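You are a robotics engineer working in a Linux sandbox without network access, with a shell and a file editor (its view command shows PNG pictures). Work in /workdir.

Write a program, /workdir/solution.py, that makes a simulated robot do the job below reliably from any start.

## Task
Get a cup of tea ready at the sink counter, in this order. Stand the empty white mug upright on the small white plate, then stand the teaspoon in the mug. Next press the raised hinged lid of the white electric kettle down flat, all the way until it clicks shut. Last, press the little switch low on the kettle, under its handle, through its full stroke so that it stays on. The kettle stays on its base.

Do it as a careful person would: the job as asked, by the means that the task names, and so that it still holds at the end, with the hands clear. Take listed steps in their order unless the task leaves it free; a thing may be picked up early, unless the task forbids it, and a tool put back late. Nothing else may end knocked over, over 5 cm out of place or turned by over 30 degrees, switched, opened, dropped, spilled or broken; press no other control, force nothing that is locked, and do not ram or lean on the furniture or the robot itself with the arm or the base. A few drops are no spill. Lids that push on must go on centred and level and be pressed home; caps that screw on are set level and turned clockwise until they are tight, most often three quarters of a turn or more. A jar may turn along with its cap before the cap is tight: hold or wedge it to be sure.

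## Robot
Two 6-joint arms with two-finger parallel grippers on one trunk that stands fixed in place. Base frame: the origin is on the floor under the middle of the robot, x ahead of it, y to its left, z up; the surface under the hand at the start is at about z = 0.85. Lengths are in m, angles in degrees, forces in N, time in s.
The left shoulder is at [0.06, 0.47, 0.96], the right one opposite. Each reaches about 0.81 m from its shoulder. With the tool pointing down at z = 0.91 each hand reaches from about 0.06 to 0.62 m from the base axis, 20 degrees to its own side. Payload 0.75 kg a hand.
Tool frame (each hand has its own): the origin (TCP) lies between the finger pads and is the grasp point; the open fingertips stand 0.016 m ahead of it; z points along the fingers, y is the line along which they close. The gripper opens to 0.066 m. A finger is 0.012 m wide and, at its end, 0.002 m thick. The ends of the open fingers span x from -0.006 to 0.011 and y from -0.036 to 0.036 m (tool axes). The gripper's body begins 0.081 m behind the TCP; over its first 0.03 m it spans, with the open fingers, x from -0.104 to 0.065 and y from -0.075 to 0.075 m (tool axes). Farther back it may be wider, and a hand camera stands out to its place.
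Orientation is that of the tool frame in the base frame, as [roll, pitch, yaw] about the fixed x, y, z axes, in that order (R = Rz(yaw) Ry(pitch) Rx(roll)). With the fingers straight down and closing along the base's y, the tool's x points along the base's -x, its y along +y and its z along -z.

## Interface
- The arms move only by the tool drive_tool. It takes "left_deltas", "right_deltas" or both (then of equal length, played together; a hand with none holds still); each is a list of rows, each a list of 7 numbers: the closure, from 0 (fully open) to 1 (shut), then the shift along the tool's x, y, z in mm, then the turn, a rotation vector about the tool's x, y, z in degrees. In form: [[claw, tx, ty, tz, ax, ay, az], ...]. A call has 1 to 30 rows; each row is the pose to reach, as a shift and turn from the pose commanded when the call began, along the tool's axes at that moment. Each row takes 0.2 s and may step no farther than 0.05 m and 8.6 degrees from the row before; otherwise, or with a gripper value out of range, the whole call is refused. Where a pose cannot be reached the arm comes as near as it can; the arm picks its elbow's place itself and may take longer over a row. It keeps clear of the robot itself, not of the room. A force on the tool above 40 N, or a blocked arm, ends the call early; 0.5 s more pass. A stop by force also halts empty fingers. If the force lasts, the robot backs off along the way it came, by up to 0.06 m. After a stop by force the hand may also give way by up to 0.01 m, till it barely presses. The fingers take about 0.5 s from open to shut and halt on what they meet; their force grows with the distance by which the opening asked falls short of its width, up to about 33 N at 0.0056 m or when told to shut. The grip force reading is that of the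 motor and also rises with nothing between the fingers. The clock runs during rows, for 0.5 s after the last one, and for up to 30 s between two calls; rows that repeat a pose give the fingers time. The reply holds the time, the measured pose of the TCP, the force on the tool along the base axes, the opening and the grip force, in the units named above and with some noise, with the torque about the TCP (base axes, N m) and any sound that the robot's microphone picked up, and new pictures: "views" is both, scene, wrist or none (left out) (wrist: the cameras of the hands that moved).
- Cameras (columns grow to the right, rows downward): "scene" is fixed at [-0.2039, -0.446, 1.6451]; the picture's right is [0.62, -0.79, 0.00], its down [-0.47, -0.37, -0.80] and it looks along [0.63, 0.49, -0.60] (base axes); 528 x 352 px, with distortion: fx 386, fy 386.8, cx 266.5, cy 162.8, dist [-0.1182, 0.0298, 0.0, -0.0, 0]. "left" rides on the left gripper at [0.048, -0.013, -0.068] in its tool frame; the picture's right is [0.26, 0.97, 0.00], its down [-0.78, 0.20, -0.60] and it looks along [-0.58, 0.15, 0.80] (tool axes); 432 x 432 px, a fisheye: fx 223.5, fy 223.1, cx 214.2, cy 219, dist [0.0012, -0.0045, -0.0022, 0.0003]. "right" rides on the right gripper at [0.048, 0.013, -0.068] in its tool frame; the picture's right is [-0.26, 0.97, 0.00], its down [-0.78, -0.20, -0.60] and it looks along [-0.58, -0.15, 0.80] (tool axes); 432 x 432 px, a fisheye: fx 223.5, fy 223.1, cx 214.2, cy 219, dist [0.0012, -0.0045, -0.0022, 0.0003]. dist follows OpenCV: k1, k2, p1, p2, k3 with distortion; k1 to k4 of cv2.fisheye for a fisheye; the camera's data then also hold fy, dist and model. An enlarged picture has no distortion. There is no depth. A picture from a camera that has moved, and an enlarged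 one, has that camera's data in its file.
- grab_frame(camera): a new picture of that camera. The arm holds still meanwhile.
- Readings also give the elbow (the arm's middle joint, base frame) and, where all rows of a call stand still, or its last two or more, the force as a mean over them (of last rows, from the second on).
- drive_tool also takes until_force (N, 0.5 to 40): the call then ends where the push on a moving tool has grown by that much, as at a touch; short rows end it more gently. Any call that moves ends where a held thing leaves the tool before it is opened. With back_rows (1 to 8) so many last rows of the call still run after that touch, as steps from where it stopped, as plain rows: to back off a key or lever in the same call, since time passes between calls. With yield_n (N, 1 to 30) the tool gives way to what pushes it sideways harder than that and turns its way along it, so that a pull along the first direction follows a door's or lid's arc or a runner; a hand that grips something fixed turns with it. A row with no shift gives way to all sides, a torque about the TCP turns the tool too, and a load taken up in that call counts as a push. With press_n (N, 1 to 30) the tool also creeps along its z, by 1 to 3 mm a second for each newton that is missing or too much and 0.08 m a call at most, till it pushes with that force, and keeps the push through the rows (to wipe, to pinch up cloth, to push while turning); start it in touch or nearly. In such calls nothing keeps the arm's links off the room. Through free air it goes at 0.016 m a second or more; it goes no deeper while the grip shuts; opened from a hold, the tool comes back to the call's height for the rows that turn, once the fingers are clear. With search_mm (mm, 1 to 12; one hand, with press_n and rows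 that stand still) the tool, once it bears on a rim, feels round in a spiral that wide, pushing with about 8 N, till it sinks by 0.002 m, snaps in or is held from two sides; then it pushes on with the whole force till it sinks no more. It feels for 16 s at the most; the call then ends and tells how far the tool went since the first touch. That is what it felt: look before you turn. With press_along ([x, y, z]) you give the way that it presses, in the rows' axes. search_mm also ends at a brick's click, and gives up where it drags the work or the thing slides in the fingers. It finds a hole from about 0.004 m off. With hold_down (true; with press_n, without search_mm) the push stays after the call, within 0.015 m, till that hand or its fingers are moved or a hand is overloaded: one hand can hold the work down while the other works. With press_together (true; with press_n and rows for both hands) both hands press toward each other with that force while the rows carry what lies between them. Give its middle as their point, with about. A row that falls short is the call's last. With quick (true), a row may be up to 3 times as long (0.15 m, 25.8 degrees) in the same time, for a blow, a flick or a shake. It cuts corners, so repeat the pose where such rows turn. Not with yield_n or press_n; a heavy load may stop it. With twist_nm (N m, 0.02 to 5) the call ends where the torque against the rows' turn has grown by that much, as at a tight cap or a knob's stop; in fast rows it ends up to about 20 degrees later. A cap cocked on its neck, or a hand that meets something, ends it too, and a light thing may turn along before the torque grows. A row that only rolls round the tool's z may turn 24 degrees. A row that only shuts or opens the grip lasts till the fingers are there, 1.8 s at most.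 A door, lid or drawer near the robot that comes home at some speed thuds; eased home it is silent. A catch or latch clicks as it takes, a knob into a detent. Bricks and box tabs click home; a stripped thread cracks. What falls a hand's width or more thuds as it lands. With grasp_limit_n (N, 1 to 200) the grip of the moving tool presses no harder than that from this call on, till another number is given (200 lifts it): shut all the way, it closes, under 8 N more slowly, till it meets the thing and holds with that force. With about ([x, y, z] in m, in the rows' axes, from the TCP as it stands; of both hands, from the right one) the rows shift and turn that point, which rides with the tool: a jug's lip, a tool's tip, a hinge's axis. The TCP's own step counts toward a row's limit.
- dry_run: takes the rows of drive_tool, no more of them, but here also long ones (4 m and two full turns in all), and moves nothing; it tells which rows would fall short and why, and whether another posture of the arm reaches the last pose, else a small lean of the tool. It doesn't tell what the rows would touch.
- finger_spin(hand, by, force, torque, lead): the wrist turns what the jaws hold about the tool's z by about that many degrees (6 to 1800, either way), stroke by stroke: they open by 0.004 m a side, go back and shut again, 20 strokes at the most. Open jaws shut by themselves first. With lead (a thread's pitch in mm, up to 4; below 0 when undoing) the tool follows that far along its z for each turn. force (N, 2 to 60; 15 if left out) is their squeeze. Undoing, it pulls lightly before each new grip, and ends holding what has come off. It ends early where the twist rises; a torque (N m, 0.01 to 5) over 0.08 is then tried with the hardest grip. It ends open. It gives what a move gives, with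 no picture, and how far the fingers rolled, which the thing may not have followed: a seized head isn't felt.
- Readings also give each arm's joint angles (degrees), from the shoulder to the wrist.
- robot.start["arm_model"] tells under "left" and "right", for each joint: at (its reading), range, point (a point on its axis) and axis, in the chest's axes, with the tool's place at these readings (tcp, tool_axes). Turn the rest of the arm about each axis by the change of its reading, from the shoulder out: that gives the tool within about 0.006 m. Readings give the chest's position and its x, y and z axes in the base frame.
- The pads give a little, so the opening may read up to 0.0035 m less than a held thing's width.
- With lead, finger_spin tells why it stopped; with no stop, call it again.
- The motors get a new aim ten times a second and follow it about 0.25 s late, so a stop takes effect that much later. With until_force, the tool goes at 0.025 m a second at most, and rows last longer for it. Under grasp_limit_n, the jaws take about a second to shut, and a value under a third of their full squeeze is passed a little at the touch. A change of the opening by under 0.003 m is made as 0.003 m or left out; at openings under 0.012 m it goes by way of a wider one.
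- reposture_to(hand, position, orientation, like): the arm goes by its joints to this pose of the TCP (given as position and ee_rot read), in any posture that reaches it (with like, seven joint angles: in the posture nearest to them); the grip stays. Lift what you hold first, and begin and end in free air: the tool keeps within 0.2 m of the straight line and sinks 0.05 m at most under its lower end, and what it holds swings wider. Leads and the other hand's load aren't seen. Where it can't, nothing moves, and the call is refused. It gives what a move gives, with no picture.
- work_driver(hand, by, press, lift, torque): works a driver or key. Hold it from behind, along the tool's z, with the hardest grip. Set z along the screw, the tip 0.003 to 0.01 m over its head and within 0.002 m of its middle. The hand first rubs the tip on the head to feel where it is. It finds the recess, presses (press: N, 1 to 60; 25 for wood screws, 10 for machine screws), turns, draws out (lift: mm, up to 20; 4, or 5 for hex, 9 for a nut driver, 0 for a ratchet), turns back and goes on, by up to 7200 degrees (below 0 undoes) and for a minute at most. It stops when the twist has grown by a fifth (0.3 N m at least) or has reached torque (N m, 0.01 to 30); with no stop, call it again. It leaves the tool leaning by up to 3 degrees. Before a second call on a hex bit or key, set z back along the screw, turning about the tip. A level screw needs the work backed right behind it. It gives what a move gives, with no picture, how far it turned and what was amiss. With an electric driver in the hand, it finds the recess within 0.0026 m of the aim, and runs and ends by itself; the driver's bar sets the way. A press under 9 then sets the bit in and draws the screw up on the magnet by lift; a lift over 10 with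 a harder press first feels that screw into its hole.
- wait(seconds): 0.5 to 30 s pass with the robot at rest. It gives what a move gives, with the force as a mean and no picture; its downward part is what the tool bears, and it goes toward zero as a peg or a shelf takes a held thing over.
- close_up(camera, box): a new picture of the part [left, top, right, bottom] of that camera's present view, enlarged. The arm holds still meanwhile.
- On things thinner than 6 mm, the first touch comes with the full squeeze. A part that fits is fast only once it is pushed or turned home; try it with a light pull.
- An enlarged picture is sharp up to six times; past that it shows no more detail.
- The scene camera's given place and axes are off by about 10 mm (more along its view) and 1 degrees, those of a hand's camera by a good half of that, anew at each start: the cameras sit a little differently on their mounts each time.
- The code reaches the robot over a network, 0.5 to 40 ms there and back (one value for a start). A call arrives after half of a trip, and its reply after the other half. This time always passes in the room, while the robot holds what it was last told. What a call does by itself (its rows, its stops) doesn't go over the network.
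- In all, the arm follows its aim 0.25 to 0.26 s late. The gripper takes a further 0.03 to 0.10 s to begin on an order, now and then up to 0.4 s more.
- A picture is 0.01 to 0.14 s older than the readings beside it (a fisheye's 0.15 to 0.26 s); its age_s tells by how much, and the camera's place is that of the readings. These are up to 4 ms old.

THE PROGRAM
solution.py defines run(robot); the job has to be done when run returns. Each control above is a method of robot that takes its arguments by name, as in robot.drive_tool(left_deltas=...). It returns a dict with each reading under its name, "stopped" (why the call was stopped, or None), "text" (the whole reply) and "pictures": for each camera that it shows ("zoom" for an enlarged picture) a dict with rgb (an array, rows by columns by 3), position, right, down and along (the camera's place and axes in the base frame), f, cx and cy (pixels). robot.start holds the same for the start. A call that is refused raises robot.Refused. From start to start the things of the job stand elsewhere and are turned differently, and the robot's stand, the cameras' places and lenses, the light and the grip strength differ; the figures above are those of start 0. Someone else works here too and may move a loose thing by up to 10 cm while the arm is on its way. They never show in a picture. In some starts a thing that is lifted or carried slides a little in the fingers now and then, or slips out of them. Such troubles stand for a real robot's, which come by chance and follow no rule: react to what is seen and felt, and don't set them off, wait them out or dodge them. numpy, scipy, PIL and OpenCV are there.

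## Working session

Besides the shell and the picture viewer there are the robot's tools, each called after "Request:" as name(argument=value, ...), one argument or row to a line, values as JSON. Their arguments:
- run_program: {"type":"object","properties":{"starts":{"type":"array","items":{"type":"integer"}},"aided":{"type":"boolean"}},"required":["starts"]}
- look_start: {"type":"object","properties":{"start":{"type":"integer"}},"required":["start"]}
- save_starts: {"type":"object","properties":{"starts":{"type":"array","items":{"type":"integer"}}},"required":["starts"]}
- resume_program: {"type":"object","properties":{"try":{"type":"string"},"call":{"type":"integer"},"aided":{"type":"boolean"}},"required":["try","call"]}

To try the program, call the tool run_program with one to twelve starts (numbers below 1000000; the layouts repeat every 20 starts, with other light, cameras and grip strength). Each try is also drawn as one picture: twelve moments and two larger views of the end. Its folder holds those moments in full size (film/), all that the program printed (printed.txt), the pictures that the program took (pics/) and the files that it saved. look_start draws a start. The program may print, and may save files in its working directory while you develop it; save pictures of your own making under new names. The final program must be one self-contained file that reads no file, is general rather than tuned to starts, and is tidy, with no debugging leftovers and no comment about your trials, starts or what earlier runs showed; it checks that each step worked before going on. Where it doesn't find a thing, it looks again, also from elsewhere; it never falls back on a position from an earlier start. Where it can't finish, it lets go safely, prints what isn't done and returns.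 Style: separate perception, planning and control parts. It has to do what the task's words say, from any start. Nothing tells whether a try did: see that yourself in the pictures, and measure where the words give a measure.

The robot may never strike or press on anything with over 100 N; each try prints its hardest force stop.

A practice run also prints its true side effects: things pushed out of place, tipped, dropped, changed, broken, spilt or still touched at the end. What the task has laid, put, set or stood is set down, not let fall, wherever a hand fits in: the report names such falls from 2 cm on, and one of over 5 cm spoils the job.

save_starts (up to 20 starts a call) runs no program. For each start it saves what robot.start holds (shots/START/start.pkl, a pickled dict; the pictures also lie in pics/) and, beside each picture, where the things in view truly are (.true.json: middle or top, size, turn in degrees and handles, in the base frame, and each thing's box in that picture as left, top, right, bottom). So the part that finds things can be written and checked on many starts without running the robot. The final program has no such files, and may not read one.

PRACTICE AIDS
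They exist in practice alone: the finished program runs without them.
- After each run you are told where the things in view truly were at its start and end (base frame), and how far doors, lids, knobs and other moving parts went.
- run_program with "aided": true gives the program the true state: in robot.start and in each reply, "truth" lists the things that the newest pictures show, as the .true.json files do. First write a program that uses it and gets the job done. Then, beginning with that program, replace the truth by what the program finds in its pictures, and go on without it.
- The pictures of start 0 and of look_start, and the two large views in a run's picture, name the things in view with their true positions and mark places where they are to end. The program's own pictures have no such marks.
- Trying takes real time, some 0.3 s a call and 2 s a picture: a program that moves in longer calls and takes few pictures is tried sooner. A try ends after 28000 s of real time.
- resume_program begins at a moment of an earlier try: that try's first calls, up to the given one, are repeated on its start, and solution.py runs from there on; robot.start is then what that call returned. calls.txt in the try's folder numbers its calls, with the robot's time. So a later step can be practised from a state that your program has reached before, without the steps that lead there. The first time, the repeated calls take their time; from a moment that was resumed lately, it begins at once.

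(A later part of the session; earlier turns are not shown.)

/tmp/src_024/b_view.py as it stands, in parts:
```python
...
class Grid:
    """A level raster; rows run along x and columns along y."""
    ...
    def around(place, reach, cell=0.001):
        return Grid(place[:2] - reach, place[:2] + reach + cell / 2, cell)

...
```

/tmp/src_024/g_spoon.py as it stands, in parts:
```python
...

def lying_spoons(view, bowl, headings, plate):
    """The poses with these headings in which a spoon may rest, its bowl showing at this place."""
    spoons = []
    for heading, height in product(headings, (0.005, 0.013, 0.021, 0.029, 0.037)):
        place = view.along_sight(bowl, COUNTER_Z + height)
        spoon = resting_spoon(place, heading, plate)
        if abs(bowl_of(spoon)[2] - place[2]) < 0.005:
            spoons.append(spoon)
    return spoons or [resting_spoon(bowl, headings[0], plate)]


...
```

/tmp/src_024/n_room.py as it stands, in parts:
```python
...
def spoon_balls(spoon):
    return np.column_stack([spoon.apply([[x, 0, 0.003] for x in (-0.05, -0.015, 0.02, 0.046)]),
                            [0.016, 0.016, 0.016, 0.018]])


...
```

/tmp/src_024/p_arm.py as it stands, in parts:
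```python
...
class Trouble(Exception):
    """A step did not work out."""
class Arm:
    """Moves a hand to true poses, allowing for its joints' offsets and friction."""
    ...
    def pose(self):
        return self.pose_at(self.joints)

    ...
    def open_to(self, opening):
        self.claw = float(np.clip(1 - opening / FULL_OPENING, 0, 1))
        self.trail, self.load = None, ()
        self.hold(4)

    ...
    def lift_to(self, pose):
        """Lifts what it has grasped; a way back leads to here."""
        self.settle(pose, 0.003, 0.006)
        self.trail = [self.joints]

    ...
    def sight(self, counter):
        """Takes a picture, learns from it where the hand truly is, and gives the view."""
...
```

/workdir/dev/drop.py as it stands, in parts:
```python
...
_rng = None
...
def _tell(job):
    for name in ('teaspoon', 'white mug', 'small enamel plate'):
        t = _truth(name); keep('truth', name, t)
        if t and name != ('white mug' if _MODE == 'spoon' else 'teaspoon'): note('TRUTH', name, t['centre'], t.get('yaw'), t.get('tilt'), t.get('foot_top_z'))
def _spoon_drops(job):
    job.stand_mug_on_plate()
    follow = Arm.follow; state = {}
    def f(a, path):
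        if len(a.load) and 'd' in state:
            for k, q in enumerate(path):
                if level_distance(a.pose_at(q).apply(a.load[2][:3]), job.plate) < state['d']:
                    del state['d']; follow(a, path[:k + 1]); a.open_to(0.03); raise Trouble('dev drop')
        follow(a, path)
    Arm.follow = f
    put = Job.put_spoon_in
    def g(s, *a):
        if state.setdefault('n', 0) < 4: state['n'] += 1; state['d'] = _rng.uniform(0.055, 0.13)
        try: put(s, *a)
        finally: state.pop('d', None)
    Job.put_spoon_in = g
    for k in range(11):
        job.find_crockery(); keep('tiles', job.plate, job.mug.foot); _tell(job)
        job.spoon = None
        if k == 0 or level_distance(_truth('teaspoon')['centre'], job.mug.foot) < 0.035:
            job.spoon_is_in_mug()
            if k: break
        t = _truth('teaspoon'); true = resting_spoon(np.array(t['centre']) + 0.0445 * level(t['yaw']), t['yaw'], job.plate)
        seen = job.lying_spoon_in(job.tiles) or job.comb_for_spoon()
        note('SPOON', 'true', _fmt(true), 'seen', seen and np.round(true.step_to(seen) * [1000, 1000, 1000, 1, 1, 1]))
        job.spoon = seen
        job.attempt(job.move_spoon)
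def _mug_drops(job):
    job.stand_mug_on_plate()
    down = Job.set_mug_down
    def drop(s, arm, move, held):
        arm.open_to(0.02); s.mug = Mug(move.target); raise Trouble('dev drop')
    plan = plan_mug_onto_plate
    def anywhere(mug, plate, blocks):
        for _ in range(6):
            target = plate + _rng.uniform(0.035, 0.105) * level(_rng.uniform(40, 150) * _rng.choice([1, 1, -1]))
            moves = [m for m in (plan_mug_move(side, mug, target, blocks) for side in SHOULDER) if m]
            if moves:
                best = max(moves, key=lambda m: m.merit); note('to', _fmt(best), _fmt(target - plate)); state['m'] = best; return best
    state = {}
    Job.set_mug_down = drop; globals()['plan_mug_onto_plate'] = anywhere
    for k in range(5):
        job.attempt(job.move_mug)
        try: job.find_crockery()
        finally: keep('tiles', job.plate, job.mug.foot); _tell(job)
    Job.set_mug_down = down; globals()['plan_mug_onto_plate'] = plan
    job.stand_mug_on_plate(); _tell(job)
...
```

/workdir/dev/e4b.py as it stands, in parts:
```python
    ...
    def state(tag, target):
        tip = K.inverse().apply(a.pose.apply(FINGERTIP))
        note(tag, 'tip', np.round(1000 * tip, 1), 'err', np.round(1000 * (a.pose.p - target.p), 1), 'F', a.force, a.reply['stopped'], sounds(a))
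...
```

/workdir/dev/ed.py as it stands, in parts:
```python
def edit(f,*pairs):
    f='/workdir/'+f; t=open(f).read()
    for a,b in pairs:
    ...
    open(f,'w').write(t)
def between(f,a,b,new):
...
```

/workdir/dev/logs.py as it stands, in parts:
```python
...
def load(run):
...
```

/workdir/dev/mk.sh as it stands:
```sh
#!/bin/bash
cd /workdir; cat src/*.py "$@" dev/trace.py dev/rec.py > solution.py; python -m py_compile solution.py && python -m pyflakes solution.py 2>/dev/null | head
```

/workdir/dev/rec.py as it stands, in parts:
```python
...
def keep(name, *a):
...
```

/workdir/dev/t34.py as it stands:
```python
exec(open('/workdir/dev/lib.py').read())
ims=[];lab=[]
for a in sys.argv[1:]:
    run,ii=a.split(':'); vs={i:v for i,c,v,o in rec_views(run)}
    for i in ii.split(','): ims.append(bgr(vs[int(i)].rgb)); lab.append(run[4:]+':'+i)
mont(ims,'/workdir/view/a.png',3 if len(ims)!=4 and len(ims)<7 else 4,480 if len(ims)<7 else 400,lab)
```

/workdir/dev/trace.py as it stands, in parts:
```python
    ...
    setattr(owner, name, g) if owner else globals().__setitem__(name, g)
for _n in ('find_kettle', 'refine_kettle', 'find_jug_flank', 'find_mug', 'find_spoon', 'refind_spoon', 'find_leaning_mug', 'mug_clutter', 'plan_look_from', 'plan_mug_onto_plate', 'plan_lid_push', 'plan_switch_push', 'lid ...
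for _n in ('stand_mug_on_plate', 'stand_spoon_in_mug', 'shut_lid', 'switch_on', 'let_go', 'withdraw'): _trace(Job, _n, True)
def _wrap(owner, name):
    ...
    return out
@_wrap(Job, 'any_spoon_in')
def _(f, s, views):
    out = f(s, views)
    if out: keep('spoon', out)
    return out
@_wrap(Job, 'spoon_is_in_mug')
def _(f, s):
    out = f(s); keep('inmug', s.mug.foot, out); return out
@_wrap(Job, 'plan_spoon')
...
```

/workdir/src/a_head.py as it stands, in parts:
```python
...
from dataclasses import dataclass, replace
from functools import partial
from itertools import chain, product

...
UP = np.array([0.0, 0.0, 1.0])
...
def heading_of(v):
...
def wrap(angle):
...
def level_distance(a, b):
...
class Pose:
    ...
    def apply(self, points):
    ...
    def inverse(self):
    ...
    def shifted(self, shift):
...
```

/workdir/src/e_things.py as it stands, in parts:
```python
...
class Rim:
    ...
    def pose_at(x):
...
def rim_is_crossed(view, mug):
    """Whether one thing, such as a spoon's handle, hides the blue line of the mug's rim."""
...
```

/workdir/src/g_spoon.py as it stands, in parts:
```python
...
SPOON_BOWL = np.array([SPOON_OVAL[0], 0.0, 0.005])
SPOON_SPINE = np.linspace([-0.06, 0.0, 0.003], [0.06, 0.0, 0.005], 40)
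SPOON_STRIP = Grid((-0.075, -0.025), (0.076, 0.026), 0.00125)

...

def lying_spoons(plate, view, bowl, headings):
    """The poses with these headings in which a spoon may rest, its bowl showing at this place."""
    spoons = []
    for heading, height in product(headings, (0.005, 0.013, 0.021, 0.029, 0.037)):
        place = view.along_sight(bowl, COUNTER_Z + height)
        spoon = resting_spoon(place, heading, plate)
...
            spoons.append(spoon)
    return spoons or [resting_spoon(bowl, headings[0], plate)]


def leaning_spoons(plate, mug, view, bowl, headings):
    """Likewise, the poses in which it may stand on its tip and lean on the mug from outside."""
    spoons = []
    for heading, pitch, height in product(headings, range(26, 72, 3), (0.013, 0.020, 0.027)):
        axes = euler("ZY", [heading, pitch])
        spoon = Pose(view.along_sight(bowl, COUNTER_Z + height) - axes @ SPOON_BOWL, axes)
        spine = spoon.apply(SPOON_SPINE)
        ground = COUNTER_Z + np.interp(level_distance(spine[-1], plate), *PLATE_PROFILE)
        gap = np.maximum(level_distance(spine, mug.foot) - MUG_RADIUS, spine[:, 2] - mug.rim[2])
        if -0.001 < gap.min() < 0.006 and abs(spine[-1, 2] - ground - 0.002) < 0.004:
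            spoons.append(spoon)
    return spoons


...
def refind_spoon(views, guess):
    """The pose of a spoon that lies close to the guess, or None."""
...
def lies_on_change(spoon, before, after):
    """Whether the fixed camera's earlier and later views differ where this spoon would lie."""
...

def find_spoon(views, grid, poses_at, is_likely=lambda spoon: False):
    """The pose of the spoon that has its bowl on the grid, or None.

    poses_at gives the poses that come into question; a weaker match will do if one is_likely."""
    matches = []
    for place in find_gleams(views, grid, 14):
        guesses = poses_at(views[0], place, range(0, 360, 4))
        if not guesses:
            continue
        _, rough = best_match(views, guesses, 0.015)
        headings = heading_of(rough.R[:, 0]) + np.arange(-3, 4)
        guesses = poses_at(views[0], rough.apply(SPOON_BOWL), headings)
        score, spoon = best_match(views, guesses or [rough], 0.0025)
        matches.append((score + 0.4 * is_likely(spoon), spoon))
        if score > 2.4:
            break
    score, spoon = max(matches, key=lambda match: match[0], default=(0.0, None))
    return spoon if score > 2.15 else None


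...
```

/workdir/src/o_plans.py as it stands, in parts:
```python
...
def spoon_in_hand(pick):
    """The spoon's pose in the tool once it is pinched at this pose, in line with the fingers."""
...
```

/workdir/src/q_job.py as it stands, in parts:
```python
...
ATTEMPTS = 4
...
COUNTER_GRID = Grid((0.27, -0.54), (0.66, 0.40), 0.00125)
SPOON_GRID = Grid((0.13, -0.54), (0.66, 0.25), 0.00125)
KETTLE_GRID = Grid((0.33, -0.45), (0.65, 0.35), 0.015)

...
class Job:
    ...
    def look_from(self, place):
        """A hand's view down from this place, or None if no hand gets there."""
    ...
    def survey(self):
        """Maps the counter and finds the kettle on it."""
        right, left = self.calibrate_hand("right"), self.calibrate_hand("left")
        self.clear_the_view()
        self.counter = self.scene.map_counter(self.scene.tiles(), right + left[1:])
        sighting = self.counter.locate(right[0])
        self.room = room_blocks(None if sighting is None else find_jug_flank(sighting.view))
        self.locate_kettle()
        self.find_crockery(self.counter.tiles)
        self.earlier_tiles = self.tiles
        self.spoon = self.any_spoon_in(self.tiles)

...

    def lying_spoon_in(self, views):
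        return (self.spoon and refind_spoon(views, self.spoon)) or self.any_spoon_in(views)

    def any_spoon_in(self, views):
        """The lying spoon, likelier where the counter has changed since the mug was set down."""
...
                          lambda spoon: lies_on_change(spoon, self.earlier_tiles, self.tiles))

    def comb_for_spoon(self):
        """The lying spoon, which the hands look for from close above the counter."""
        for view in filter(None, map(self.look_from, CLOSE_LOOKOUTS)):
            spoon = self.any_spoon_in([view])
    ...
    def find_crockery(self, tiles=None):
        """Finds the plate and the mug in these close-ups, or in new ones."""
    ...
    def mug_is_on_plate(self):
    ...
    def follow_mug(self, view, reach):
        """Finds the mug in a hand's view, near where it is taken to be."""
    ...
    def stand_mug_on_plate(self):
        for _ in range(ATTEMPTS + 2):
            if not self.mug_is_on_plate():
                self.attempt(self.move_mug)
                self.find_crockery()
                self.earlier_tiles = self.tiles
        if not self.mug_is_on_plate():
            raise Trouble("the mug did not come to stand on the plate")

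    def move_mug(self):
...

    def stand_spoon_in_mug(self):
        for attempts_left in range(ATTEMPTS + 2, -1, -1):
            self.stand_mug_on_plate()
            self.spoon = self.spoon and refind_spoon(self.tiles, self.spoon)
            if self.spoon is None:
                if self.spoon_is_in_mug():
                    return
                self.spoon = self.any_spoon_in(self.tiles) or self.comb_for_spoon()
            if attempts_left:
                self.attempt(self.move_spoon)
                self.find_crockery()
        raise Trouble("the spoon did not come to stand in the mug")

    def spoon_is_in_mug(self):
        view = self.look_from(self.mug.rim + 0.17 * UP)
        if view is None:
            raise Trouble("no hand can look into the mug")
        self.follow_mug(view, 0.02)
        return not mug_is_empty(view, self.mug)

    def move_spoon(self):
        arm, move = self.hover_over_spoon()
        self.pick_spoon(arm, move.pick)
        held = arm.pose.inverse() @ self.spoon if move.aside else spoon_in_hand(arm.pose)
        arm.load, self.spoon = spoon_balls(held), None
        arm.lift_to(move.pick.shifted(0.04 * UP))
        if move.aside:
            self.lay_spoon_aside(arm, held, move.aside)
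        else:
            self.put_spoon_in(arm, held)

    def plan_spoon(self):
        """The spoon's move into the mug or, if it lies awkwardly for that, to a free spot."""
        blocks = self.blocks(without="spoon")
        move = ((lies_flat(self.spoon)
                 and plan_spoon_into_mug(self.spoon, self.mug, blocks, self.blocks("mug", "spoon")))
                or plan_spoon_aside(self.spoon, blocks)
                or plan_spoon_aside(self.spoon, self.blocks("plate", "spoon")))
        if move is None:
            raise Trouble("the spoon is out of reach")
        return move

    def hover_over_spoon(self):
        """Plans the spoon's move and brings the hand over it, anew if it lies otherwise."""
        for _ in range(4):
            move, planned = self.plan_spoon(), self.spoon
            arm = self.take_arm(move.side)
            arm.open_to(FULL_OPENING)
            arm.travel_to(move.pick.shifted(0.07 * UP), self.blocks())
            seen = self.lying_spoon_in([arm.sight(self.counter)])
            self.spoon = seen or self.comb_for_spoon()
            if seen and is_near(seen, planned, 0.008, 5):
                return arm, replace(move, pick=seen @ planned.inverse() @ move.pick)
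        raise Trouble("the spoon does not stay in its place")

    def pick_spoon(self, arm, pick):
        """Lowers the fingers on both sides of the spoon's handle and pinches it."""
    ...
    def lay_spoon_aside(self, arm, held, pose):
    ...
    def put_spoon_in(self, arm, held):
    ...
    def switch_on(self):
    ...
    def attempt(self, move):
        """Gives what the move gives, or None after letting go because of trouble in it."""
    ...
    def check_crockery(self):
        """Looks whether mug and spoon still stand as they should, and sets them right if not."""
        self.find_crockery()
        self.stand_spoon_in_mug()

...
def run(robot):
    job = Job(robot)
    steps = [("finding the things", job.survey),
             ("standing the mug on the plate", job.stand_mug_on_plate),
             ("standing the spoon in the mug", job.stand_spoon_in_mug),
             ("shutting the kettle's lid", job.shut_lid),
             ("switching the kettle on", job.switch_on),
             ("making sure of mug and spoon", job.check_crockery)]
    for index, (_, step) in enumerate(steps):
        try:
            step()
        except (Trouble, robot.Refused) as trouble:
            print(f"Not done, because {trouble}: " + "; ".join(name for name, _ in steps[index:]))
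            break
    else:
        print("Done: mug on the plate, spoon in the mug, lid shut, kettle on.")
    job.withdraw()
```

```bash
cd /workdir && python - <<'E'
exec(open('dev/ed.py').read())
edit('src/g_spoon.py',
('''def lying_spoons(plate, view, bowl, headings):''','''def lying_spoons(view, bowl, headings, plate):'''),
('''def leaning_spoons(plate, mug, view, bowl, headings):
    """Likewise, the poses in which it may stand on its tip and lean on the mug from outside."""
    spoons = []
''','''def leaning_spoons(view, bowl, headings, plate, mug):
    """Likewise, the poses in which it may stand on its tip and lean on the mug from outside."""
    spoons, away = [], heading_of(bowl - mug.foot)
    headings = [heading for heading in headings if abs(wrap(heading - away)) < 50]
'''),
('''def find_spoon(views, grid, poses_at, is_likely=lambda spoon: False):
    """The pose of the spoon that has its bowl on the grid, or None.

    poses_at gives the poses that come into question; a weaker match will do if one is_likely."""
    matches = []
''','''def find_spoon(views, plate, mug, is_likely, may_lie=True):
    """The pose of the spoon that leans on the mug or, if it may, lies anywhere; or None.

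    A weaker match will do in a pose that is_likely."""
    def poses_at(bowl, headings):
        lying = lying_spoons(views[0], bowl, headings, plate) if may_lie else []
        return lying + leaning_spoons(views[0], bowl, headings, plate, mug)

    matches, grid = [], SPOON_GRID if may_lie else Grid.around(mug.foot, 0.17, 0.00125)
'''),
('poses_at(views[0], place, range(0, 360, 4))','poses_at(place, range(0, 360, 4))'),
('''        headings = heading_of(rough.R[:, 0]) + np.arange(-3, 4)
        guesses = poses_at(views[0], rough.apply(SPOON_BOWL), headings)
''','''        guesses = poses_at(rough.apply(SPOON_BOWL), heading_of(rough.R[:, 0]) + np.arange(-3, 4))
'''),
('SPOON_STRIP = ','SPOON_GRID = Grid((0.13, -0.54), (0.66, 0.25), 0.00125)\nSPOON_STRIP = '))
edit('src/a_head.py',('from functools import partial\n',''))
edit('src/q_job.py',
('SPOON_GRID = Grid((0.13, -0.54), (0.66, 0.25), 0.00125)\n',''),
('''    def lying_spoon_in(self, views):
        return (self.spoon and refind_spoon(views, self.spoon)) or self.any_spoon_in(views)

    def any_spoon_in(self, views):
        """The lying spoon, likelier where the counter has changed since the mug was set down."""
        return find_spoon(views, SPOON_GRID, partial(lying_spoons, self.plate),
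                          lambda spoon: lies_on_change(spoon, self.earlier_tiles, self.tiles))

    def comb_for_spoon(self):
        """The lying spoon, which the hands look for from close above the counter."""
''','''    def spoon_in(self, views, may_lie=True):
        """The spoon, likelier where the counter has changed since the mug was set down."""
        def is_likely(spoon):
            return lies_on_change(spoon, self.earlier_tiles, self.tiles)
        return find_spoon(views, self.plate, self.mug, is_likely, may_lie)

    def comb_for_spoon(self):
        """The spoon, which the hands look for from close above the counter."""
        self.spoon = None
'''),
('any_spoon_in','spoon_in'),
('''            seen = self.lying_spoon_in([arm.sight(self.counter)])
''','''            views = [arm.sight(self.counter)]
            seen = refind_spoon(views, planned) or self.spoon_in(views)
'''),
('''        self.find_crockery()
        self.stand_spoon_in_mug()
''','''        self.find_crockery()
        if not self.mug_is_on_plate():
            self.stand_spoon_in_mug()
            self.switch_on()
'''),
('"""Looks whether mug and spoon still stand as they should, and sets them right if not."""','"""Looks whether the mug still stands on the plate, and sets things right if not."""'),
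('"making sure of mug and spoon"','"making sure that the mug has stayed on the plate"'),
)
between('src/q_job.py','    def stand_spoon_in_mug','    def plan_spoon(','''    def stand_spoon_in_mug(self):
        was_let_in = False
        for attempts_left in range(ATTEMPTS + 2, -1, -1):
            self.stand_mug_on_plate()
            self.spoon = ((self.spoon and refind_spoon(self.tiles, self.spoon))
                          or self.spoon_outside_mug(was_let_in))
            if self.spoon is None:
                return
            if attempts_left:
                was_let_in = self.attempt(self.move_spoon)
                self.find_crockery()
        raise Trouble("the spoon did not come to stand in the mug")

    def spoon_outside_mug(self, was_let_in):
        """Looks into the mug; gives None if the spoon stands in it, and else the spoon's pose.

        A handle on the rim may also be that of a spoon that fell against the mug's outside."""
        self.spoon = None
        view = self.look_from(self.mug.rim + 0.17 * UP)
        if view is None:
            raise Trouble("no hand can look into the mug")
        self.follow_mug(view, 0.02)
        if not rim_is_crossed(view, self.mug):
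            return self.spoon_in(self.tiles) or self.comb_for_spoon()
        if was_let_in:
            return None
        return self.spoon_in(self.tiles, may_lie=False) or self.spoon_in([view], may_lie=False)

    def move_spoon(self):
        """Moves the spoon into the mug or to a handier place; tells whether into the mug."""
        arm, move = self.hover_over_spoon()
        self.pick_spoon(arm, move.pick)
        held = arm.pose.inverse() @ self.spoon if move.aside else spoon_in_hand(arm.pose)
        arm.load, self.spoon = spoon_balls(held), None
        arm.lift_to(move.pick.shifted(0.04 * UP))
        if move.aside:
            self.lay_spoon_aside(arm, held, move.aside)
        else:
            self.put_spoon_in(arm, held)
        return move.aside is None

''')
edit('dev/trace.py',("'mug_clutter'","'rim_is_crossed'"),("'any_spoon_in'","'spoon_in'"),("def _(f, s, views):\n    out = f(s, views)","def _(f, s, views, **k):\n    out = f(s, views, **k)"),
("""@_wrap(Job, 'spoon_is_in_mug')
def _(f, s):
    out = f(s); keep('inmug', s.mug.foot, out); return out""","""@_wrap(None, 'rim_is_crossed')
def _(f, view, mug):
    out = f(view, mug); keep('inmug', mug.foot, out); return out"""))
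between('dev/drop.py','def _spoon_drops','def _mug_drops','''def _spoon_drops(job):
    job.stand_mug_on_plate()
    follow = Arm.follow; state = {}
    def f(a, path):
        if len(a.load) and 'd' in state:
            for k, q in enumerate(path):
                if level_distance(a.pose_at(q).apply(a.load[2][:3]), job.plate) < state['d']:
                    del state['d']; follow(a, path[:k + 1]); a.open_to(0.03); raise Trouble('dev drop')
        follow(a, path)
    Arm.follow = f
    put = Job.put_spoon_in
    def g(s, *a):
        if state.setdefault('n', 0) < 2: state['n'] += 1; state['d'] = _rng.uniform(0.055, 0.13)
        try: put(s, *a)
        finally: state.pop('d', None)
    Job.put_spoon_in = g
    fc = Job.find_crockery
    def h(s, *a): fc(s, *a); keep('tiles', job.plate, job.mug.foot); _tell(job)
    Job.find_crockery = h
    job.stand_spoon_in_mug()
''')
E
sed "s/'MODE'/'spoon'/" dev/drop.py > /tmp/drop_spoon.py; bash dev/mk.sh /tmp/drop_spoon.py; python dev/lint.py; sed -n '/^def lying_spoons/,/^def find_jug/p' src/g_spoon.py
```

```text
unused []
undefined []
long [508, 536, 865, 1136, 1196, 1267, 1774, 1896] 2369 lines
def lying_spoons(view, bowl, headings, plate):
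    """The poses with these headings in which a spoon may rest, its bowl showing at this place."""
    spoons = []
    for heading, height in product(headings, (0.005, 0.013, 0.021, 0.029, 0.037)):
        place = view.along_sight(bowl, COUNTER_Z + height)
        spoon = resting_spoon(place, heading, plate)
        if abs(spoon.apply(SPOON_BOWL)[2] - place[2]) < 0.005:
            spoons.append(spoon)
    return spoons or [resting_spoon(bowl, headings[0], plate)]


def leaning_spoons(view, bowl, headings, plate, mug):
    """Likewise, the poses in which it may stand on its tip and lean on the mug from outside."""
    spoons, away = [], heading_of(bowl - mug.foot)
    headings = [heading for heading in headings if abs(wrap(heading - away)) < 50]
    for heading, pitch, height in product(headings, range(26, 72, 3), (0.013, 0.020, 0.027)):
        axes = euler("ZY", [heading, pitch])
        spoon = Pose(view.along_sight(bowl, COUNTER_Z + height) - axes @ SPOON_BOWL, axes)
        spine = spoon.apply(SPOON_SPINE)
        ground = COUNTER_Z + np.interp(level_distance(spine[-1], plate), *PLATE_PROFILE)
        gap = np.maximum(level_distance(spine, mug.foot) - MUG_RADIUS, spine[:, 2] - mug.rim[2])
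        if -0.001 < gap.min() < 0.006 and abs(spine[-1, 2] - ground - 0.002) < 0.004:
            spoons.append(spoon)
    return spoons


def lies_flat(spoon):
    """Whether the spoon lies clear of the plate and of the counter's front edge."""
    return spoon.p[2] < COUNTER_Z + 0.001 and spoon.apply(SPOON_SPINE)[:, 0].min() > COUNTER_FRONT


def refind_spoon(views, guess):
    """The pose of a spoon that lies close to the guess, or None."""
    score, spoon = best_match(views, [guess.slid(0, 0, swing) for swing in range(-6, 7)], 0.0075)
    return spoon if score > 1.7 else None


def lies_on_change(spoon, before, after):
    """Whether the fixed camera's earlier and later views differ where this spoon would lie."""
    (old, shown), (new, _) = (rectify(views, spoon.apply(SPOON_SPINE)) for views in (before, after))
    return (shown & (np.linalg.norm(np.log((new + 15) / (old + 15)), axis=1) > 0.3)).mean() > 0.25


def find_spoon(views, plate, mug, is_likely, may_lie=True):
    """The pose of the spoon that leans on the mug or, if it may, lies anywhere; or None.

    A weaker match will do in a pose that is_likely."""
    def poses_at(bowl, headings):
        lying = lying_spoons(views[0], bowl, headings, plate) if may_lie else []
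        return lying + leaning_spoons(views[0], bowl, headings, plate, mug)

    matches, grid = [], SPOON_GRID if may_lie else Grid.around(mug.foot, 0.17, 0.00125)
    for place in find_gleams(views, grid, 14):
        guesses = poses_at(place, range(0, 360, 4))
        if not guesses:
            continue
        _, rough = best_match(views, guesses, 0.015)
        guesses = poses_at(rough.apply(SPOON_BOWL), heading_of(rough.R[:, 0]) + np.arange(-3, 4))
        score, spoon = best_match(views, guesses or [rough], 0.0025)
        matches.append((score + 0.4 * is_likely(spoon), spoon))
        if score > 2.4:
            break
    score, spoon = max(matches, key=lambda match: match[0], default=(0.0, None))
    return spoon if score > 2.15 else None


def find_jug_flank(view):
```

```bash
cd /workdir && python - <<'E'
exec(open('dev/ed.py').read())
edit('src/g_spoon.py',('''    spoons, away = [], heading_of(bowl - mug.foot)
    headings = [heading for heading in headings if abs(wrap(heading - away)) < 50]
''','''    if level_distance(bowl, mug.foot) > 0.2:
        return []
    spoons, away = [], heading_of(bowl - mug.foot)
    headings = [heading for heading in headings if abs(wrap(heading - away)) < 50]
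'''))
E
bash dev/mk.sh /tmp/drop_spoon.py; tail -3 solution.py
```

```text
    finally:
        open('notes.txt', 'w').write('\n'.join(_LOG) + '\n')
        _pk.dump((robot.start, _REC.log, _KEEP), open('rec.pkl', 'wb'))
```

Request:
run_program(
  starts=[7,902,104,113],
  aided=true,
)

```text
start 7: the program ran to its end; ended at 364 s after 176 calls; force stops 0; side effects: none; picture: runs/025_start7/film.png
truly, at the start (base frame, m): white mug middle [0.514, 0.148, 0.889], turned -90.0 degrees; small enamel plate middle [0.352, -0.018, 0.861], turned 117.0 degrees; teaspoon middle [0.466, -0.323, 0.853], turned -122.0 degrees; grounds mug top [0.514, 0.167, 0.856], turned -90.0 degrees; kettle lid middle [0.593, -0.075, 1.119], turned to 82.0 degrees (shut 0.0, open 82.0); kettle switch middle [0.602, -0.127, 0.889], turned to 0.0 degrees (shut 0.0, open 14.0); water jug middle [0.416, -0.55, 0.925], turned 0.0 degrees; coffee bean jar lid middle [0.26, -0.71, 0.964], turned -90.0 degrees; sponge middle [0.281, -0.329, 0.87]; sink tap middle [0.603, 0.51, 1.053], turned to 0.0 degrees (shut 0.0, open 120.0); immersion heater middle [0.448, -0.43, 0.867], turned 180.0 degrees; coffee bean jar middle [0.26, -0.71, 0.909], turned -90.0 degrees; sink blind winder middle [0.652, -0.376, 1.344], turned to 0.0 degrees (shut 0.0, open 1440.0); immersion heater plug middle [0.688, -0.5, 1.0], turned -90.0 degrees; ground coffee jar lid middle [0.25, -0.82, 0.934], turned -90.0 degrees; immersion heater switch middle [0.67, -0.61, 0.993], turned to -0.0 degrees (shut 0.0, open 55.0)
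truly, at the end (base frame, m): white mug middle [0.348, -0.035, 0.896], turned -110.0 degrees; small enamel plate middle [0.352, -0.018, 0.861], turned 117.0 degrees; teaspoon middle [0.41, -0.104, 0.86], turned -117.0 degrees; grounds mug top [0.354, -0.017, 0.862], turned -110.0 degrees; kettle lid middle [0.593, -0.075, 1.119], turned to 82.0 degrees (shut 0.0, open 82.0); kettle switch middle [0.602, -0.127, 0.889], turned to 0.0 degrees (shut 0.0, open 14.0); water jug middle [0.416, -0.55, 0.925], turned 0.0 degrees; coffee bean jar lid middle [0.26, -0.71, 0.964], turned -90.0 degrees; sink tap middle [0.603, 0.51, 1.053], turned to 0.0 degrees (shut 0.0, open 120.0); sponge middle [0.281, -0.329, 0.87]; immersion heater middle [0.448, -0.43, 0.867], turned 180.0 degrees; coffee bean jar middle [0.26, -0.71, 0.909], turned -90.0 degrees; sink blind winder middle [0.652, -0.376, 1.344], turned to 0.0 degrees (shut 0.0, open 1440.0); immersion heater plug middle [0.688, -0.5, 1.0], turned -90.0 degrees; ground coffee jar lid middle [0.25, -0.82, 0.934], turned -90.0 degrees; immersion heater switch middle [0.67, -0.61, 0.993], turned to -0.0 degrees (shut 0.0, open 55.0)
truly, parts that move: kettle lid turns from 0 (shut) to 82 (open) degrees: 82 at the start, 82 to 82 on the way, 82 at the end; kettle switch turns from 0 (shut) to 14 (open) degrees: 0 at the start, 0 to 0 on the way, 0 at the end; sink tap turns from 0 (shut) to 120 (open) degrees: 0 at the start, 0 to 0 on the way, 0 at the end; sink blind winder turns from 0 (shut) to 1440 (open) degrees: 0 at the start, 0 to 0 on the way, 0 at the end; immersion heater switch turns from 0 (shut) to 55 (open) degrees: -0 at the start, -0 to -0 on the way, -0 at the end; coffee mill crank turns from 0 (shut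) to 360 (open) degrees: 0 at the start, 0 to 0 on the way, 0 at the end
Beginning this step again, because dev drop.
ended: the spoon was not found

start 902: the program ran to its end; ended at 604 s after 381 calls; force stops 0; side effects: none; picture: runs/025_start902/film.png
truly, at the start (base frame, m): white mug middle [0.502, 0.073, 0.889], turned -69.0 degrees; small enamel plate middle [0.355, -0.184, 0.859], turned 158.0 degrees; teaspoon middle [0.499, -0.387, 0.853], turned 96.0 degrees; grounds mug top [0.495, 0.09, 0.856], turned -69.0 degrees; kettle lid middle [0.593, -0.175, 1.119], turned to 82.0 degrees (shut 0.0, open 82.0); kettle switch middle [0.602, -0.227, 0.889], turned to 0.0 degrees (shut 0.0, open 14.0); sponge middle [0.281, -0.429, 0.87]; water jug middle [0.416, -0.65, 0.925], turned 0.0 degrees; sink tap middle [0.603, 0.41, 1.053], turned to 0.0 degrees (shut 0.0, open 120.0); immersion heater middle [0.448, -0.53, 0.867], turned 180.0 degrees; coffee bean jar lid middle [0.26, -0.81, 0.964], turned -90.0 degrees; sink blind winder middle [0.652, -0.476, 1.344], turned to 0.0 degrees (shut 0.0, open 1440.0); kettle base plug middle [0.688, -0.41, 1.0], turned -90.0 degrees; immersion heater plug middle [0.688, -0.6, 1.0], turned -90.0 degrees; coffee bean jar middle [0.26, -0.81, 0.909], turned -90.0 degrees
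truly, at the end (base frame, m): white mug middle [0.364, -0.175, 0.894], turned -99.0 degrees; small enamel plate middle [0.364, -0.165, 0.859], turned 160.0 degrees; teaspoon middle [0.379, -0.161, 0.911], turned -177.0 degrees; grounds mug top [0.367, -0.157, 0.861], turned -99.0 degrees; kettle lid middle [0.593, -0.175, 1.119], turned to 82.0 degrees (shut 0.0, open 82.0); kettle switch middle [0.602, -0.227, 0.889], turned to 0.0 degrees (shut 0.0, open 14.0); sponge middle [0.281, -0.429, 0.87]; water jug middle [0.416, -0.65, 0.925], turned 0.0 degrees; sink tap middle [0.603, 0.41, 1.053], turned to 0.0 degrees (shut 0.0, open 120.0); immersion heater middle [0.448, -0.53, 0.867], turned 180.0 degrees; sink blind winder middle [0.652, -0.476, 1.344], turned to 0.0 degrees (shut 0.0, open 1440.0); coffee bean jar lid middle [0.26, -0.81, 0.964], turned -90.0 degrees; kettle base plug middle [0.688, -0.41, 1.0], turned -90.0 degrees; immersion heater plug middle [0.688, -0.6, 1.0], turned -90.0 degrees; coffee bean jar middle [0.26, -0.81, 0.909], turned -90.0 degrees
truly, parts that move: kettle lid turns from 0 (shut) to 82 (open) degrees: 82 at the start, 82 to 82 on the way, 82 at the end; kettle switch turns from 0 (shut) to 14 (open) degrees: 0 at the start, 0 to 0 on the way, 0 at the end; sink tap turns from 0 (shut) to 120 (open) degrees: 0 at the start, 0 to 0 on the way, 0 at the end; sink blind winder turns from 0 (shut) to 1440 (open) degrees: 0 at the start, 0 to 0 on the way, 0 at the end
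Beginning this step again, because the spoon is not where it was.
Beginning this step again, because dev drop.
Beginning this step again, because dev drop.
Beginning this step again, because the mug is not where it was.

start 104: the program ran to its end; ended at 222 s after 140 calls; force stops 0; side effects: none; picture: runs/025_start104/film.png
truly, at the start (base frame, m): white mug middle [0.371, 0.198, 0.889], turned -38.0 degrees; small enamel plate middle [0.353, -0.049, 0.86], turned -47.0 degrees; teaspoon middle [0.468, -0.306, 0.853], turned -71.0 degrees; grounds mug top [0.356, 0.209, 0.856], turned -38.0 degrees; kettle lid middle [0.593, -0.125, 1.119], turned to 82.0 degrees (shut 0.0, open 82.0); kettle switch middle [0.602, -0.177, 0.889], turned to 0.0 degrees (shut 0.0, open 14.0); water jug middle [0.416, -0.6, 0.925], turned 0.0 degrees; sponge middle [0.281, -0.379, 0.87]; sink tap middle [0.603, 0.46, 1.053], turned to 0.0 degrees (shut 0.0, open 120.0); immersion heater middle [0.448, -0.48, 0.867], turned 180.0 degrees; coffee bean jar lid middle [0.26, -0.76, 0.964], turned -90.0 degrees; coffee bean jar middle [0.26, -0.76, 0.909], turned -90.0 degrees; sink blind winder middle [0.652, -0.426, 1.344], turned to 0.0 degrees (shut 0.0, open 1440.0); immersion heater plug middle [0.688, -0.55, 1.0], turned -90.0 degrees; kettle base plug middle [0.688, -0.36, 1.0], turned -90.0 degrees; immersion heater switch middle [0.67, -0.66, 0.993], turned to -0.0 degrees (shut 0.0, open 55.0)
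truly, at the end (base frame, m): white mug middle [0.365, -0.065, 0.894], turned -57.0 degrees; small enamel plate middle [0.354, -0.049, 0.86], turned -46.0 degrees; teaspoon middle [0.335, -0.104, 0.873], turned -34.0 degrees; grounds mug top [0.355, -0.049, 0.861], turned -57.0 degrees; kettle lid middle [0.593, -0.125, 1.119], turned to 82.0 degrees (shut 0.0, open 82.0); kettle switch middle [0.602, -0.177, 0.889], turned to 0.0 degrees (shut 0.0, open 14.0); water jug middle [0.416, -0.6, 0.925], turned 0.0 degrees; sponge middle [0.281, -0.379, 0.87]; sink tap middle [0.603, 0.46, 1.053], turned to 0.0 degrees (shut 0.0, open 120.0); immersion heater middle [0.448, -0.48, 0.867], turned 180.0 degrees; coffee bean jar lid middle [0.26, -0.76, 0.964], turned -90.0 degrees; coffee bean jar middle [0.26, -0.76, 0.909], turned -90.0 degrees; sink blind winder middle [0.652, -0.426, 1.344], turned to 0.0 degrees (shut 0.0, open 1440.0); immersion heater plug middle [0.688, -0.55, 1.0], turned -90.0 degrees; kettle base plug middle [0.688, -0.36, 1.0], turned -90.0 degrees; immersion heater switch middle [0.67, -0.66, 0.993], turned to -0.0 degrees (shut 0.0, open 55.0)
truly, parts that move: kettle lid turns from 0 (shut) to 82 (open) degrees: 82 at the start, 82 to 82 on the way, 82 at the end; kettle switch turns from 0 (shut) to 14 (open) degrees: 0 at the start, 0 to 0 on the way, 0 at the end; sink tap turns from 0 (shut) to 120 (open) degrees: 0 at the start, 0 to 0 on the way, 0 at the end; sink blind winder turns from 0 (shut) to 1440 (open) degrees: 0 at the start, 0 to 0 on the way, 0 at the end; immersion heater switch turns from 0 (shut) to 55 (open) degrees: -0 at the start, -0 to -0 on the way, -0 at the end
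Beginning this step again, because dev drop.

start 113: the program ran to its end; ended at 1222 s after 416 calls; force stops 0; side effects: none; picture: runs/025_start113/film.png
truly, at the start (base frame, m): white mug middle [0.342, 0.23, 0.889], turned -79.0 degrees; small enamel plate middle [0.354, -0.002, 0.859], turned 62.0 degrees; teaspoon middle [0.414, -0.3, 0.853], turned 40.0 degrees; kettle lid middle [0.593, -0.075, 1.119], turned to 82.0 degrees (shut 0.0, open 82.0); kettle switch middle [0.602, -0.127, 0.889], turned to 0.0 degrees (shut 0.0, open 14.0); water jug middle [0.416, -0.55, 0.925], turned 0.0 degrees; coffee bean jar lid middle [0.26, -0.71, 0.964], turned -90.0 degrees; sink tap middle [0.603, 0.51, 1.053], turned to 0.0 degrees (shut 0.0, open 120.0); sponge middle [0.281, -0.329, 0.87]; immersion heater middle [0.448, -0.43, 0.867], turned 180.0 degrees; coffee bean jar middle [0.26, -0.71, 0.909], turned -90.0 degrees; sink blind winder middle [0.652, -0.376, 1.344], turned to 0.0 degrees (shut 0.0, open 1440.0); immersion heater plug middle [0.688, -0.5, 1.0], turned -90.0 degrees; ground coffee jar lid middle [0.25, -0.82, 0.934], turned -90.0 degrees; immersion heater switch middle [0.67, -0.61, 0.993], turned to -0.0 degrees (shut 0.0, open 55.0); kettle base plug middle [0.688, -0.31, 1.0], turned -90.0 degrees
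truly, at the end (base frame, m): white mug middle [0.355, -0.022, 0.894], turned -92.0 degrees; small enamel plate middle [0.354, -0.002, 0.859], turned 62.0 degrees; teaspoon middle [0.274, -0.05, 0.856], turned 152.0 degrees; grounds mug top [0.355, -0.003, 0.861], turned -92.0 degrees; kettle lid middle [0.593, -0.075, 1.119], turned to 82.0 degrees (shut 0.0, open 82.0); kettle switch middle [0.602, -0.127, 0.889], turned to 0.0 degrees (shut 0.0, open 14.0); water jug middle [0.416, -0.55, 0.925], turned 0.0 degrees; coffee bean jar lid middle [0.26, -0.71, 0.964], turned -90.0 degrees; sink tap middle [0.603, 0.51, 1.053], turned to 0.0 degrees (shut 0.0, open 120.0); sponge middle [0.281, -0.329, 0.87]; immersion heater middle [0.448, -0.43, 0.867], turned 180.0 degrees; coffee bean jar middle [0.26, -0.71, 0.909], turned -90.0 degrees; sink blind winder middle [0.652, -0.376, 1.344], turned to 0.0 degrees (shut 0.0, open 1440.0); immersion heater plug middle [0.688, -0.5, 1.0], turned -90.0 degrees; ground coffee jar lid middle [0.25, -0.82, 0.934], turned -90.0 degrees; immersion heater switch middle [0.67, -0.61, 0.993], turned to -0.0 degrees (shut 0.0, open 55.0)
truly, parts that move: kettle lid turns from 0 (shut) to 82 (open) degrees: 82 at the start, 82 to 82 on the way, 82 at the end; kettle switch turns from 0 (shut) to 14 (open) degrees: 0 at the start, 0 to 0 on the way, 0 at the end; sink tap turns from 0 (shut) to 120 (open) degrees: 0 at the start, 0 to 0 on the way, 0 at the end; sink blind winder turns from 0 (shut) to 1440 (open) degrees: 0 at the start, 0 to 0 on the way, 0 at the end; immersion heater switch turns from 0 (shut) to 55 (open) degrees: -0 at the start, -0 to -0 on the way, -0 at the end
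Beginning this step again, because the mug is not where it was.
Beginning this step again, because dev drop.
Beginning this step again, because the spoon is not where it was.
Beginning this step again, because the spoon is not where it was.
Beginning this step again, because the spoon is not where it was.
Beginning this step again, because the spoon is not where it was.
Beginning this step again, because the spoon is not where it was.
ended: the spoon did not come to stand in the mug
```

```bash
cd /workdir && for s in 7 104 113; do echo "== $s"; awk '/dev drop/{f=1} f' runs/025_start$s/notes.txt | grep -v "rim plate\|rim mug\|> stand\|plan_look" | awk '/    match/{printf "%s ", $3; next} {print}' | cut -c1-260 | head -42; done
```

```text
== 7
[114] PRINT Beginning this step again, because dev drop.
[114] > let_go
[123] find_mug Mug[353.4, -19.7, 856.0] 250.0 
[123] TRUTH teaspoon [0.41, -0.104, 0.86] -117.0 90 [0.845, 0.875]
[123] TRUTH small enamel plate [0.352, -0.018, 0.861] 117.0 2 [0.848, 0.874]
[130]   sight l 501 [1, 0, 1, 0, 0, 0] tip [362, -6, 1017] open 65.8
[130] find_mug Mug[352.2, -20.6, 856.0] None 
[130] rim_is_crossed False
1.84 1.83 1.52 1.80 1.52 1.31 1.60 1.34 1.88 1.33 1.32 1.29 1.45 1.02 [130] find_spoon None
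[143]   sight r 507 [2, 1, 2, 0, -1, 0] tip [422, -328, 978] open 65.8
1.61 1.37 1.39 1.25 1.47 1.32 1.55 1.38 1.26 1.37 1.28 1.43 1.39 1.20 [143] find_spoon None
[147]   sight r 290 [-1, -2, 3, 0, 0, 0] tip [263, -309, 980] open 65.8
1.26 1.62 1.34 1.75 1.25 1.42 1.15 1.25 [147] find_spoon None
[151]   sight r 162 [-4, 1, -3, 0, 0, 0] tip [259, -127, 978] open 65.8
1.36 1.38 1.03 1.78 1.00 1.44 1.21 [151] find_spoon None
[156]   sight r 451 [2, 0, -2, 0, 0, 0] tip [407, -147, 977] open 65.8
1.48 1.55 1.37 1.27 1.55 1.47 1.34 1.64 1.32 [156] find_spoon None
[165]   sight l 395 [-2, 0, -1, 0, 0, 0] tip [401, 89, 977] open 65.8
1.65 1.67 1.45 0.55 1.47 1.31 1.46 1.72 1.49 [165] find_spoon None
[173]   sight l 182 [1, 2, 0, 0, 0, 0] tip [276, 100, 978] open 65.8
1.31 [173] find_spoon None
[173] PRINT ended: the spoon was not found
[173] > withdraw
[173] > let_go
== 104
[118] PRINT Beginning this step again, because dev drop.
[118] > let_go
[127] find_mug Mug[353.5, -47.3, 856.0] 300.0 
[127] TRUTH teaspoon [0.335, -0.104, 0.873] -34.0 1 [0.869, 0.877]
[127] TRUTH small enamel plate [0.354, -0.049, 0.86] -46.0 1 [0.849, 0.871]
[136]   sight r 428 [-2, 0, 1, 0, 0, 0] tip [336, -57, 1015] open 66.0
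[136] find_mug Mug[352.7, -47.6, 856.0] 305.0 
[136] rim_is_crossed True
1.08 1.31 1.11 1.56 0.86 0.88 0.72 0.70 1.06 1.04 1.23 1.35 0.77 0.77 0.74 0.82 0.82 1.02 [136] find_spoon None
1.79 1.84 1.40 1.23 1.65 1.36 [136] find_spoon None
[136] > withdraw
[136] > let_go
== 113
[124] PRINT Beginning this step again, because dev drop.
[124] > let_go
[134] find_mug Mug[349.8, -3.5, 856.0] 270.0 
[134] TRUTH teaspoon [0.274, -0.05, 0.856] 152.0 178 [0.85, 0.861]
[134] TRUTH small enamel plate [0.354, -0.002, 0.859] 62.0 0 [0.85, 0.869]
[141]   sight l 412 [0, -1, 1, 0, 0, 0] tip [353, 11, 1014] open 65.9
[141] find_mug Mug[349.4, -3.4, 856.0] 270.0 
[141] rim_is_crossed False
1.73 1.73 1.50 1.40 1.98 1.33 1.94 1.69 1.59 1.78 1.57 1.64 1.27 1.39 [141] find_spoon P[269.3, -50.0, 853.9]h150z[-0.08, 0.04, 1.0]
[141] pick right at 55 skew 0 pitch 20 [74.0, 32.0, 83.0, -21.0, 71.0, -68.0] aside P[345.2, -166.4, 863.4]h-30z[0.22, -0.13, -0.97]
[155]   sight r 89 [-1, 2, -2, 0, 0, 0] tip [262, -44, 920] open 65.9
1.62 [155] refind_spoon None
1.72 1.72 1.27 1.14 1.40 1.59 1.20 1.62 1.11 1.27 1.50 1.73 1.01 1.55 [155] find_spoon None
[160]   sight r 545 [0, -7, 5, 0, -1, 0] tip [419, -337, 983] open 65.9
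1.42 1.53 1.34 1.51 1.39 1.40 1.23 1.46 1.43 1.57 1.30 1.33 1.09 1.47 [160] find_spoon None
[164]   sight r 350 [-3, 3, 4, 0, 0, 0] tip [260, -306, 981] open 65.9
1.96 1.57 0.81 1.57 1.46 0.65 1.30 1.33 1.62 0.98 1.63 1.23 1.60 1.75 [164] find_spoon P[267.9, -58.5, 850.0]h151z[0.0, 0.0, 1.0]
[164] pick right at 55 skew 15 pitch 30 [78.0, 29.0, 93.0, -34.0, 64.0, -71.0] aside P[340.9, -168.2, 861.0]h-14z[0.49, -0.12, -0.87]
[168]   sight r 143 [0, 1, -12, -1, 0, 0] tip [262, -53, 910] open 65.9
1.73 [168] refind_spoon P[270.7, -52.9, 850.0]h153z[0.0, 0.0, 1.0]
[172]   sight r 105 [0, 0, 0, 0, 0, 0] tip [264, -49, 895] open 65.9
1.67 [172] refind_spoon None
[172] PRINT Beginning this step again, because the spoon is not where it was.
[172] > let_go
[182] find_mug Mug[349.8, -3.5, 856.0] 270.0 
[182] TRUTH teaspoon [0.274, -0.05, 0.856] 152.0 178 [0.85, 0.861]
[182] TRUTH small enamel plate [0.354, -0.002, 0.859] 62.0 0 [0.85, 0.869]
2.13 [182] refind_spoon P[270.3, -48.4, 850.0]h152z[0.0, 0.0, 1.0]
[182] pick right at 55 skew -0 pitch 15 [72.0, 31.0, 84.0, -16.0, 68.0, -74.0] aside P[344.9, -167.0, 864.0]h-28z[0.23, -0.12, -0.97]
[192]   sight r 72 [0, 1, 1, 0, 0, 0] tip [264, -44, 921] open 65.9
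1.66 [192] refind_spoon None
1.71 1.26 1.10 1.30 1.69 1.12 1.05 1.30 1.54 0.53 1.27 1.47 [192] find_spoon None
[197]   sight r 542 [0, -8, 4, 0, 0, 0] tip [419, -336, 981] open 65.9
1.50 1.48 1.37 1.35 1.52 1.42 1.39 1.27 1.44 1.39 1.33 1.48 1.67 1.50 [197] find_spoon None
[201]   sight r 347 [-3, 3, 4, 0, 0, 0] tip [260, -304, 980] open 65.9
1.54 0.88 1.74 1.39 1.73 1.43 1.53 1.21 1.21 1.30 1.81 1.20 1.52 [201] find_spoon None
[205]   sight r 218 [2, 1, -5, 0, 0, 0] tip [267, -128, 974] open 65.9
1.59 1.16 1.18 1.33 1.47 1.20 1.44 1.37 1.54 1.41 1.08 1.21 1.44 0.96 [205] find_spoon None
[209]   sight r 479 [1, -4, -2, 0, 0, 0] tip [404, -151, 978] open 65.9
1.35 1.38 1.28 1.16 1.40 1.45 1.38 1.10 1.41 1.41 1.48 1.46 1.48 1.48 [209] find_spoon None
[218]   sight l 374 [-3, 1, 0, 0, 0, 0] tip [410, 97, 978] open 65.9
1.28 1.69 1.41 1.53 1.32 1.37 1.33 1.42 1.09 1.13 1.39 1.40 1.22 1.26 [218] find_spoon None
```

```bash
cd /workdir && rm -f view/a.png; python dev/t34.py 025_start7:122,130,156 025_start104:126,136 025_start113:133,141,155
```

```text
(no output)
```

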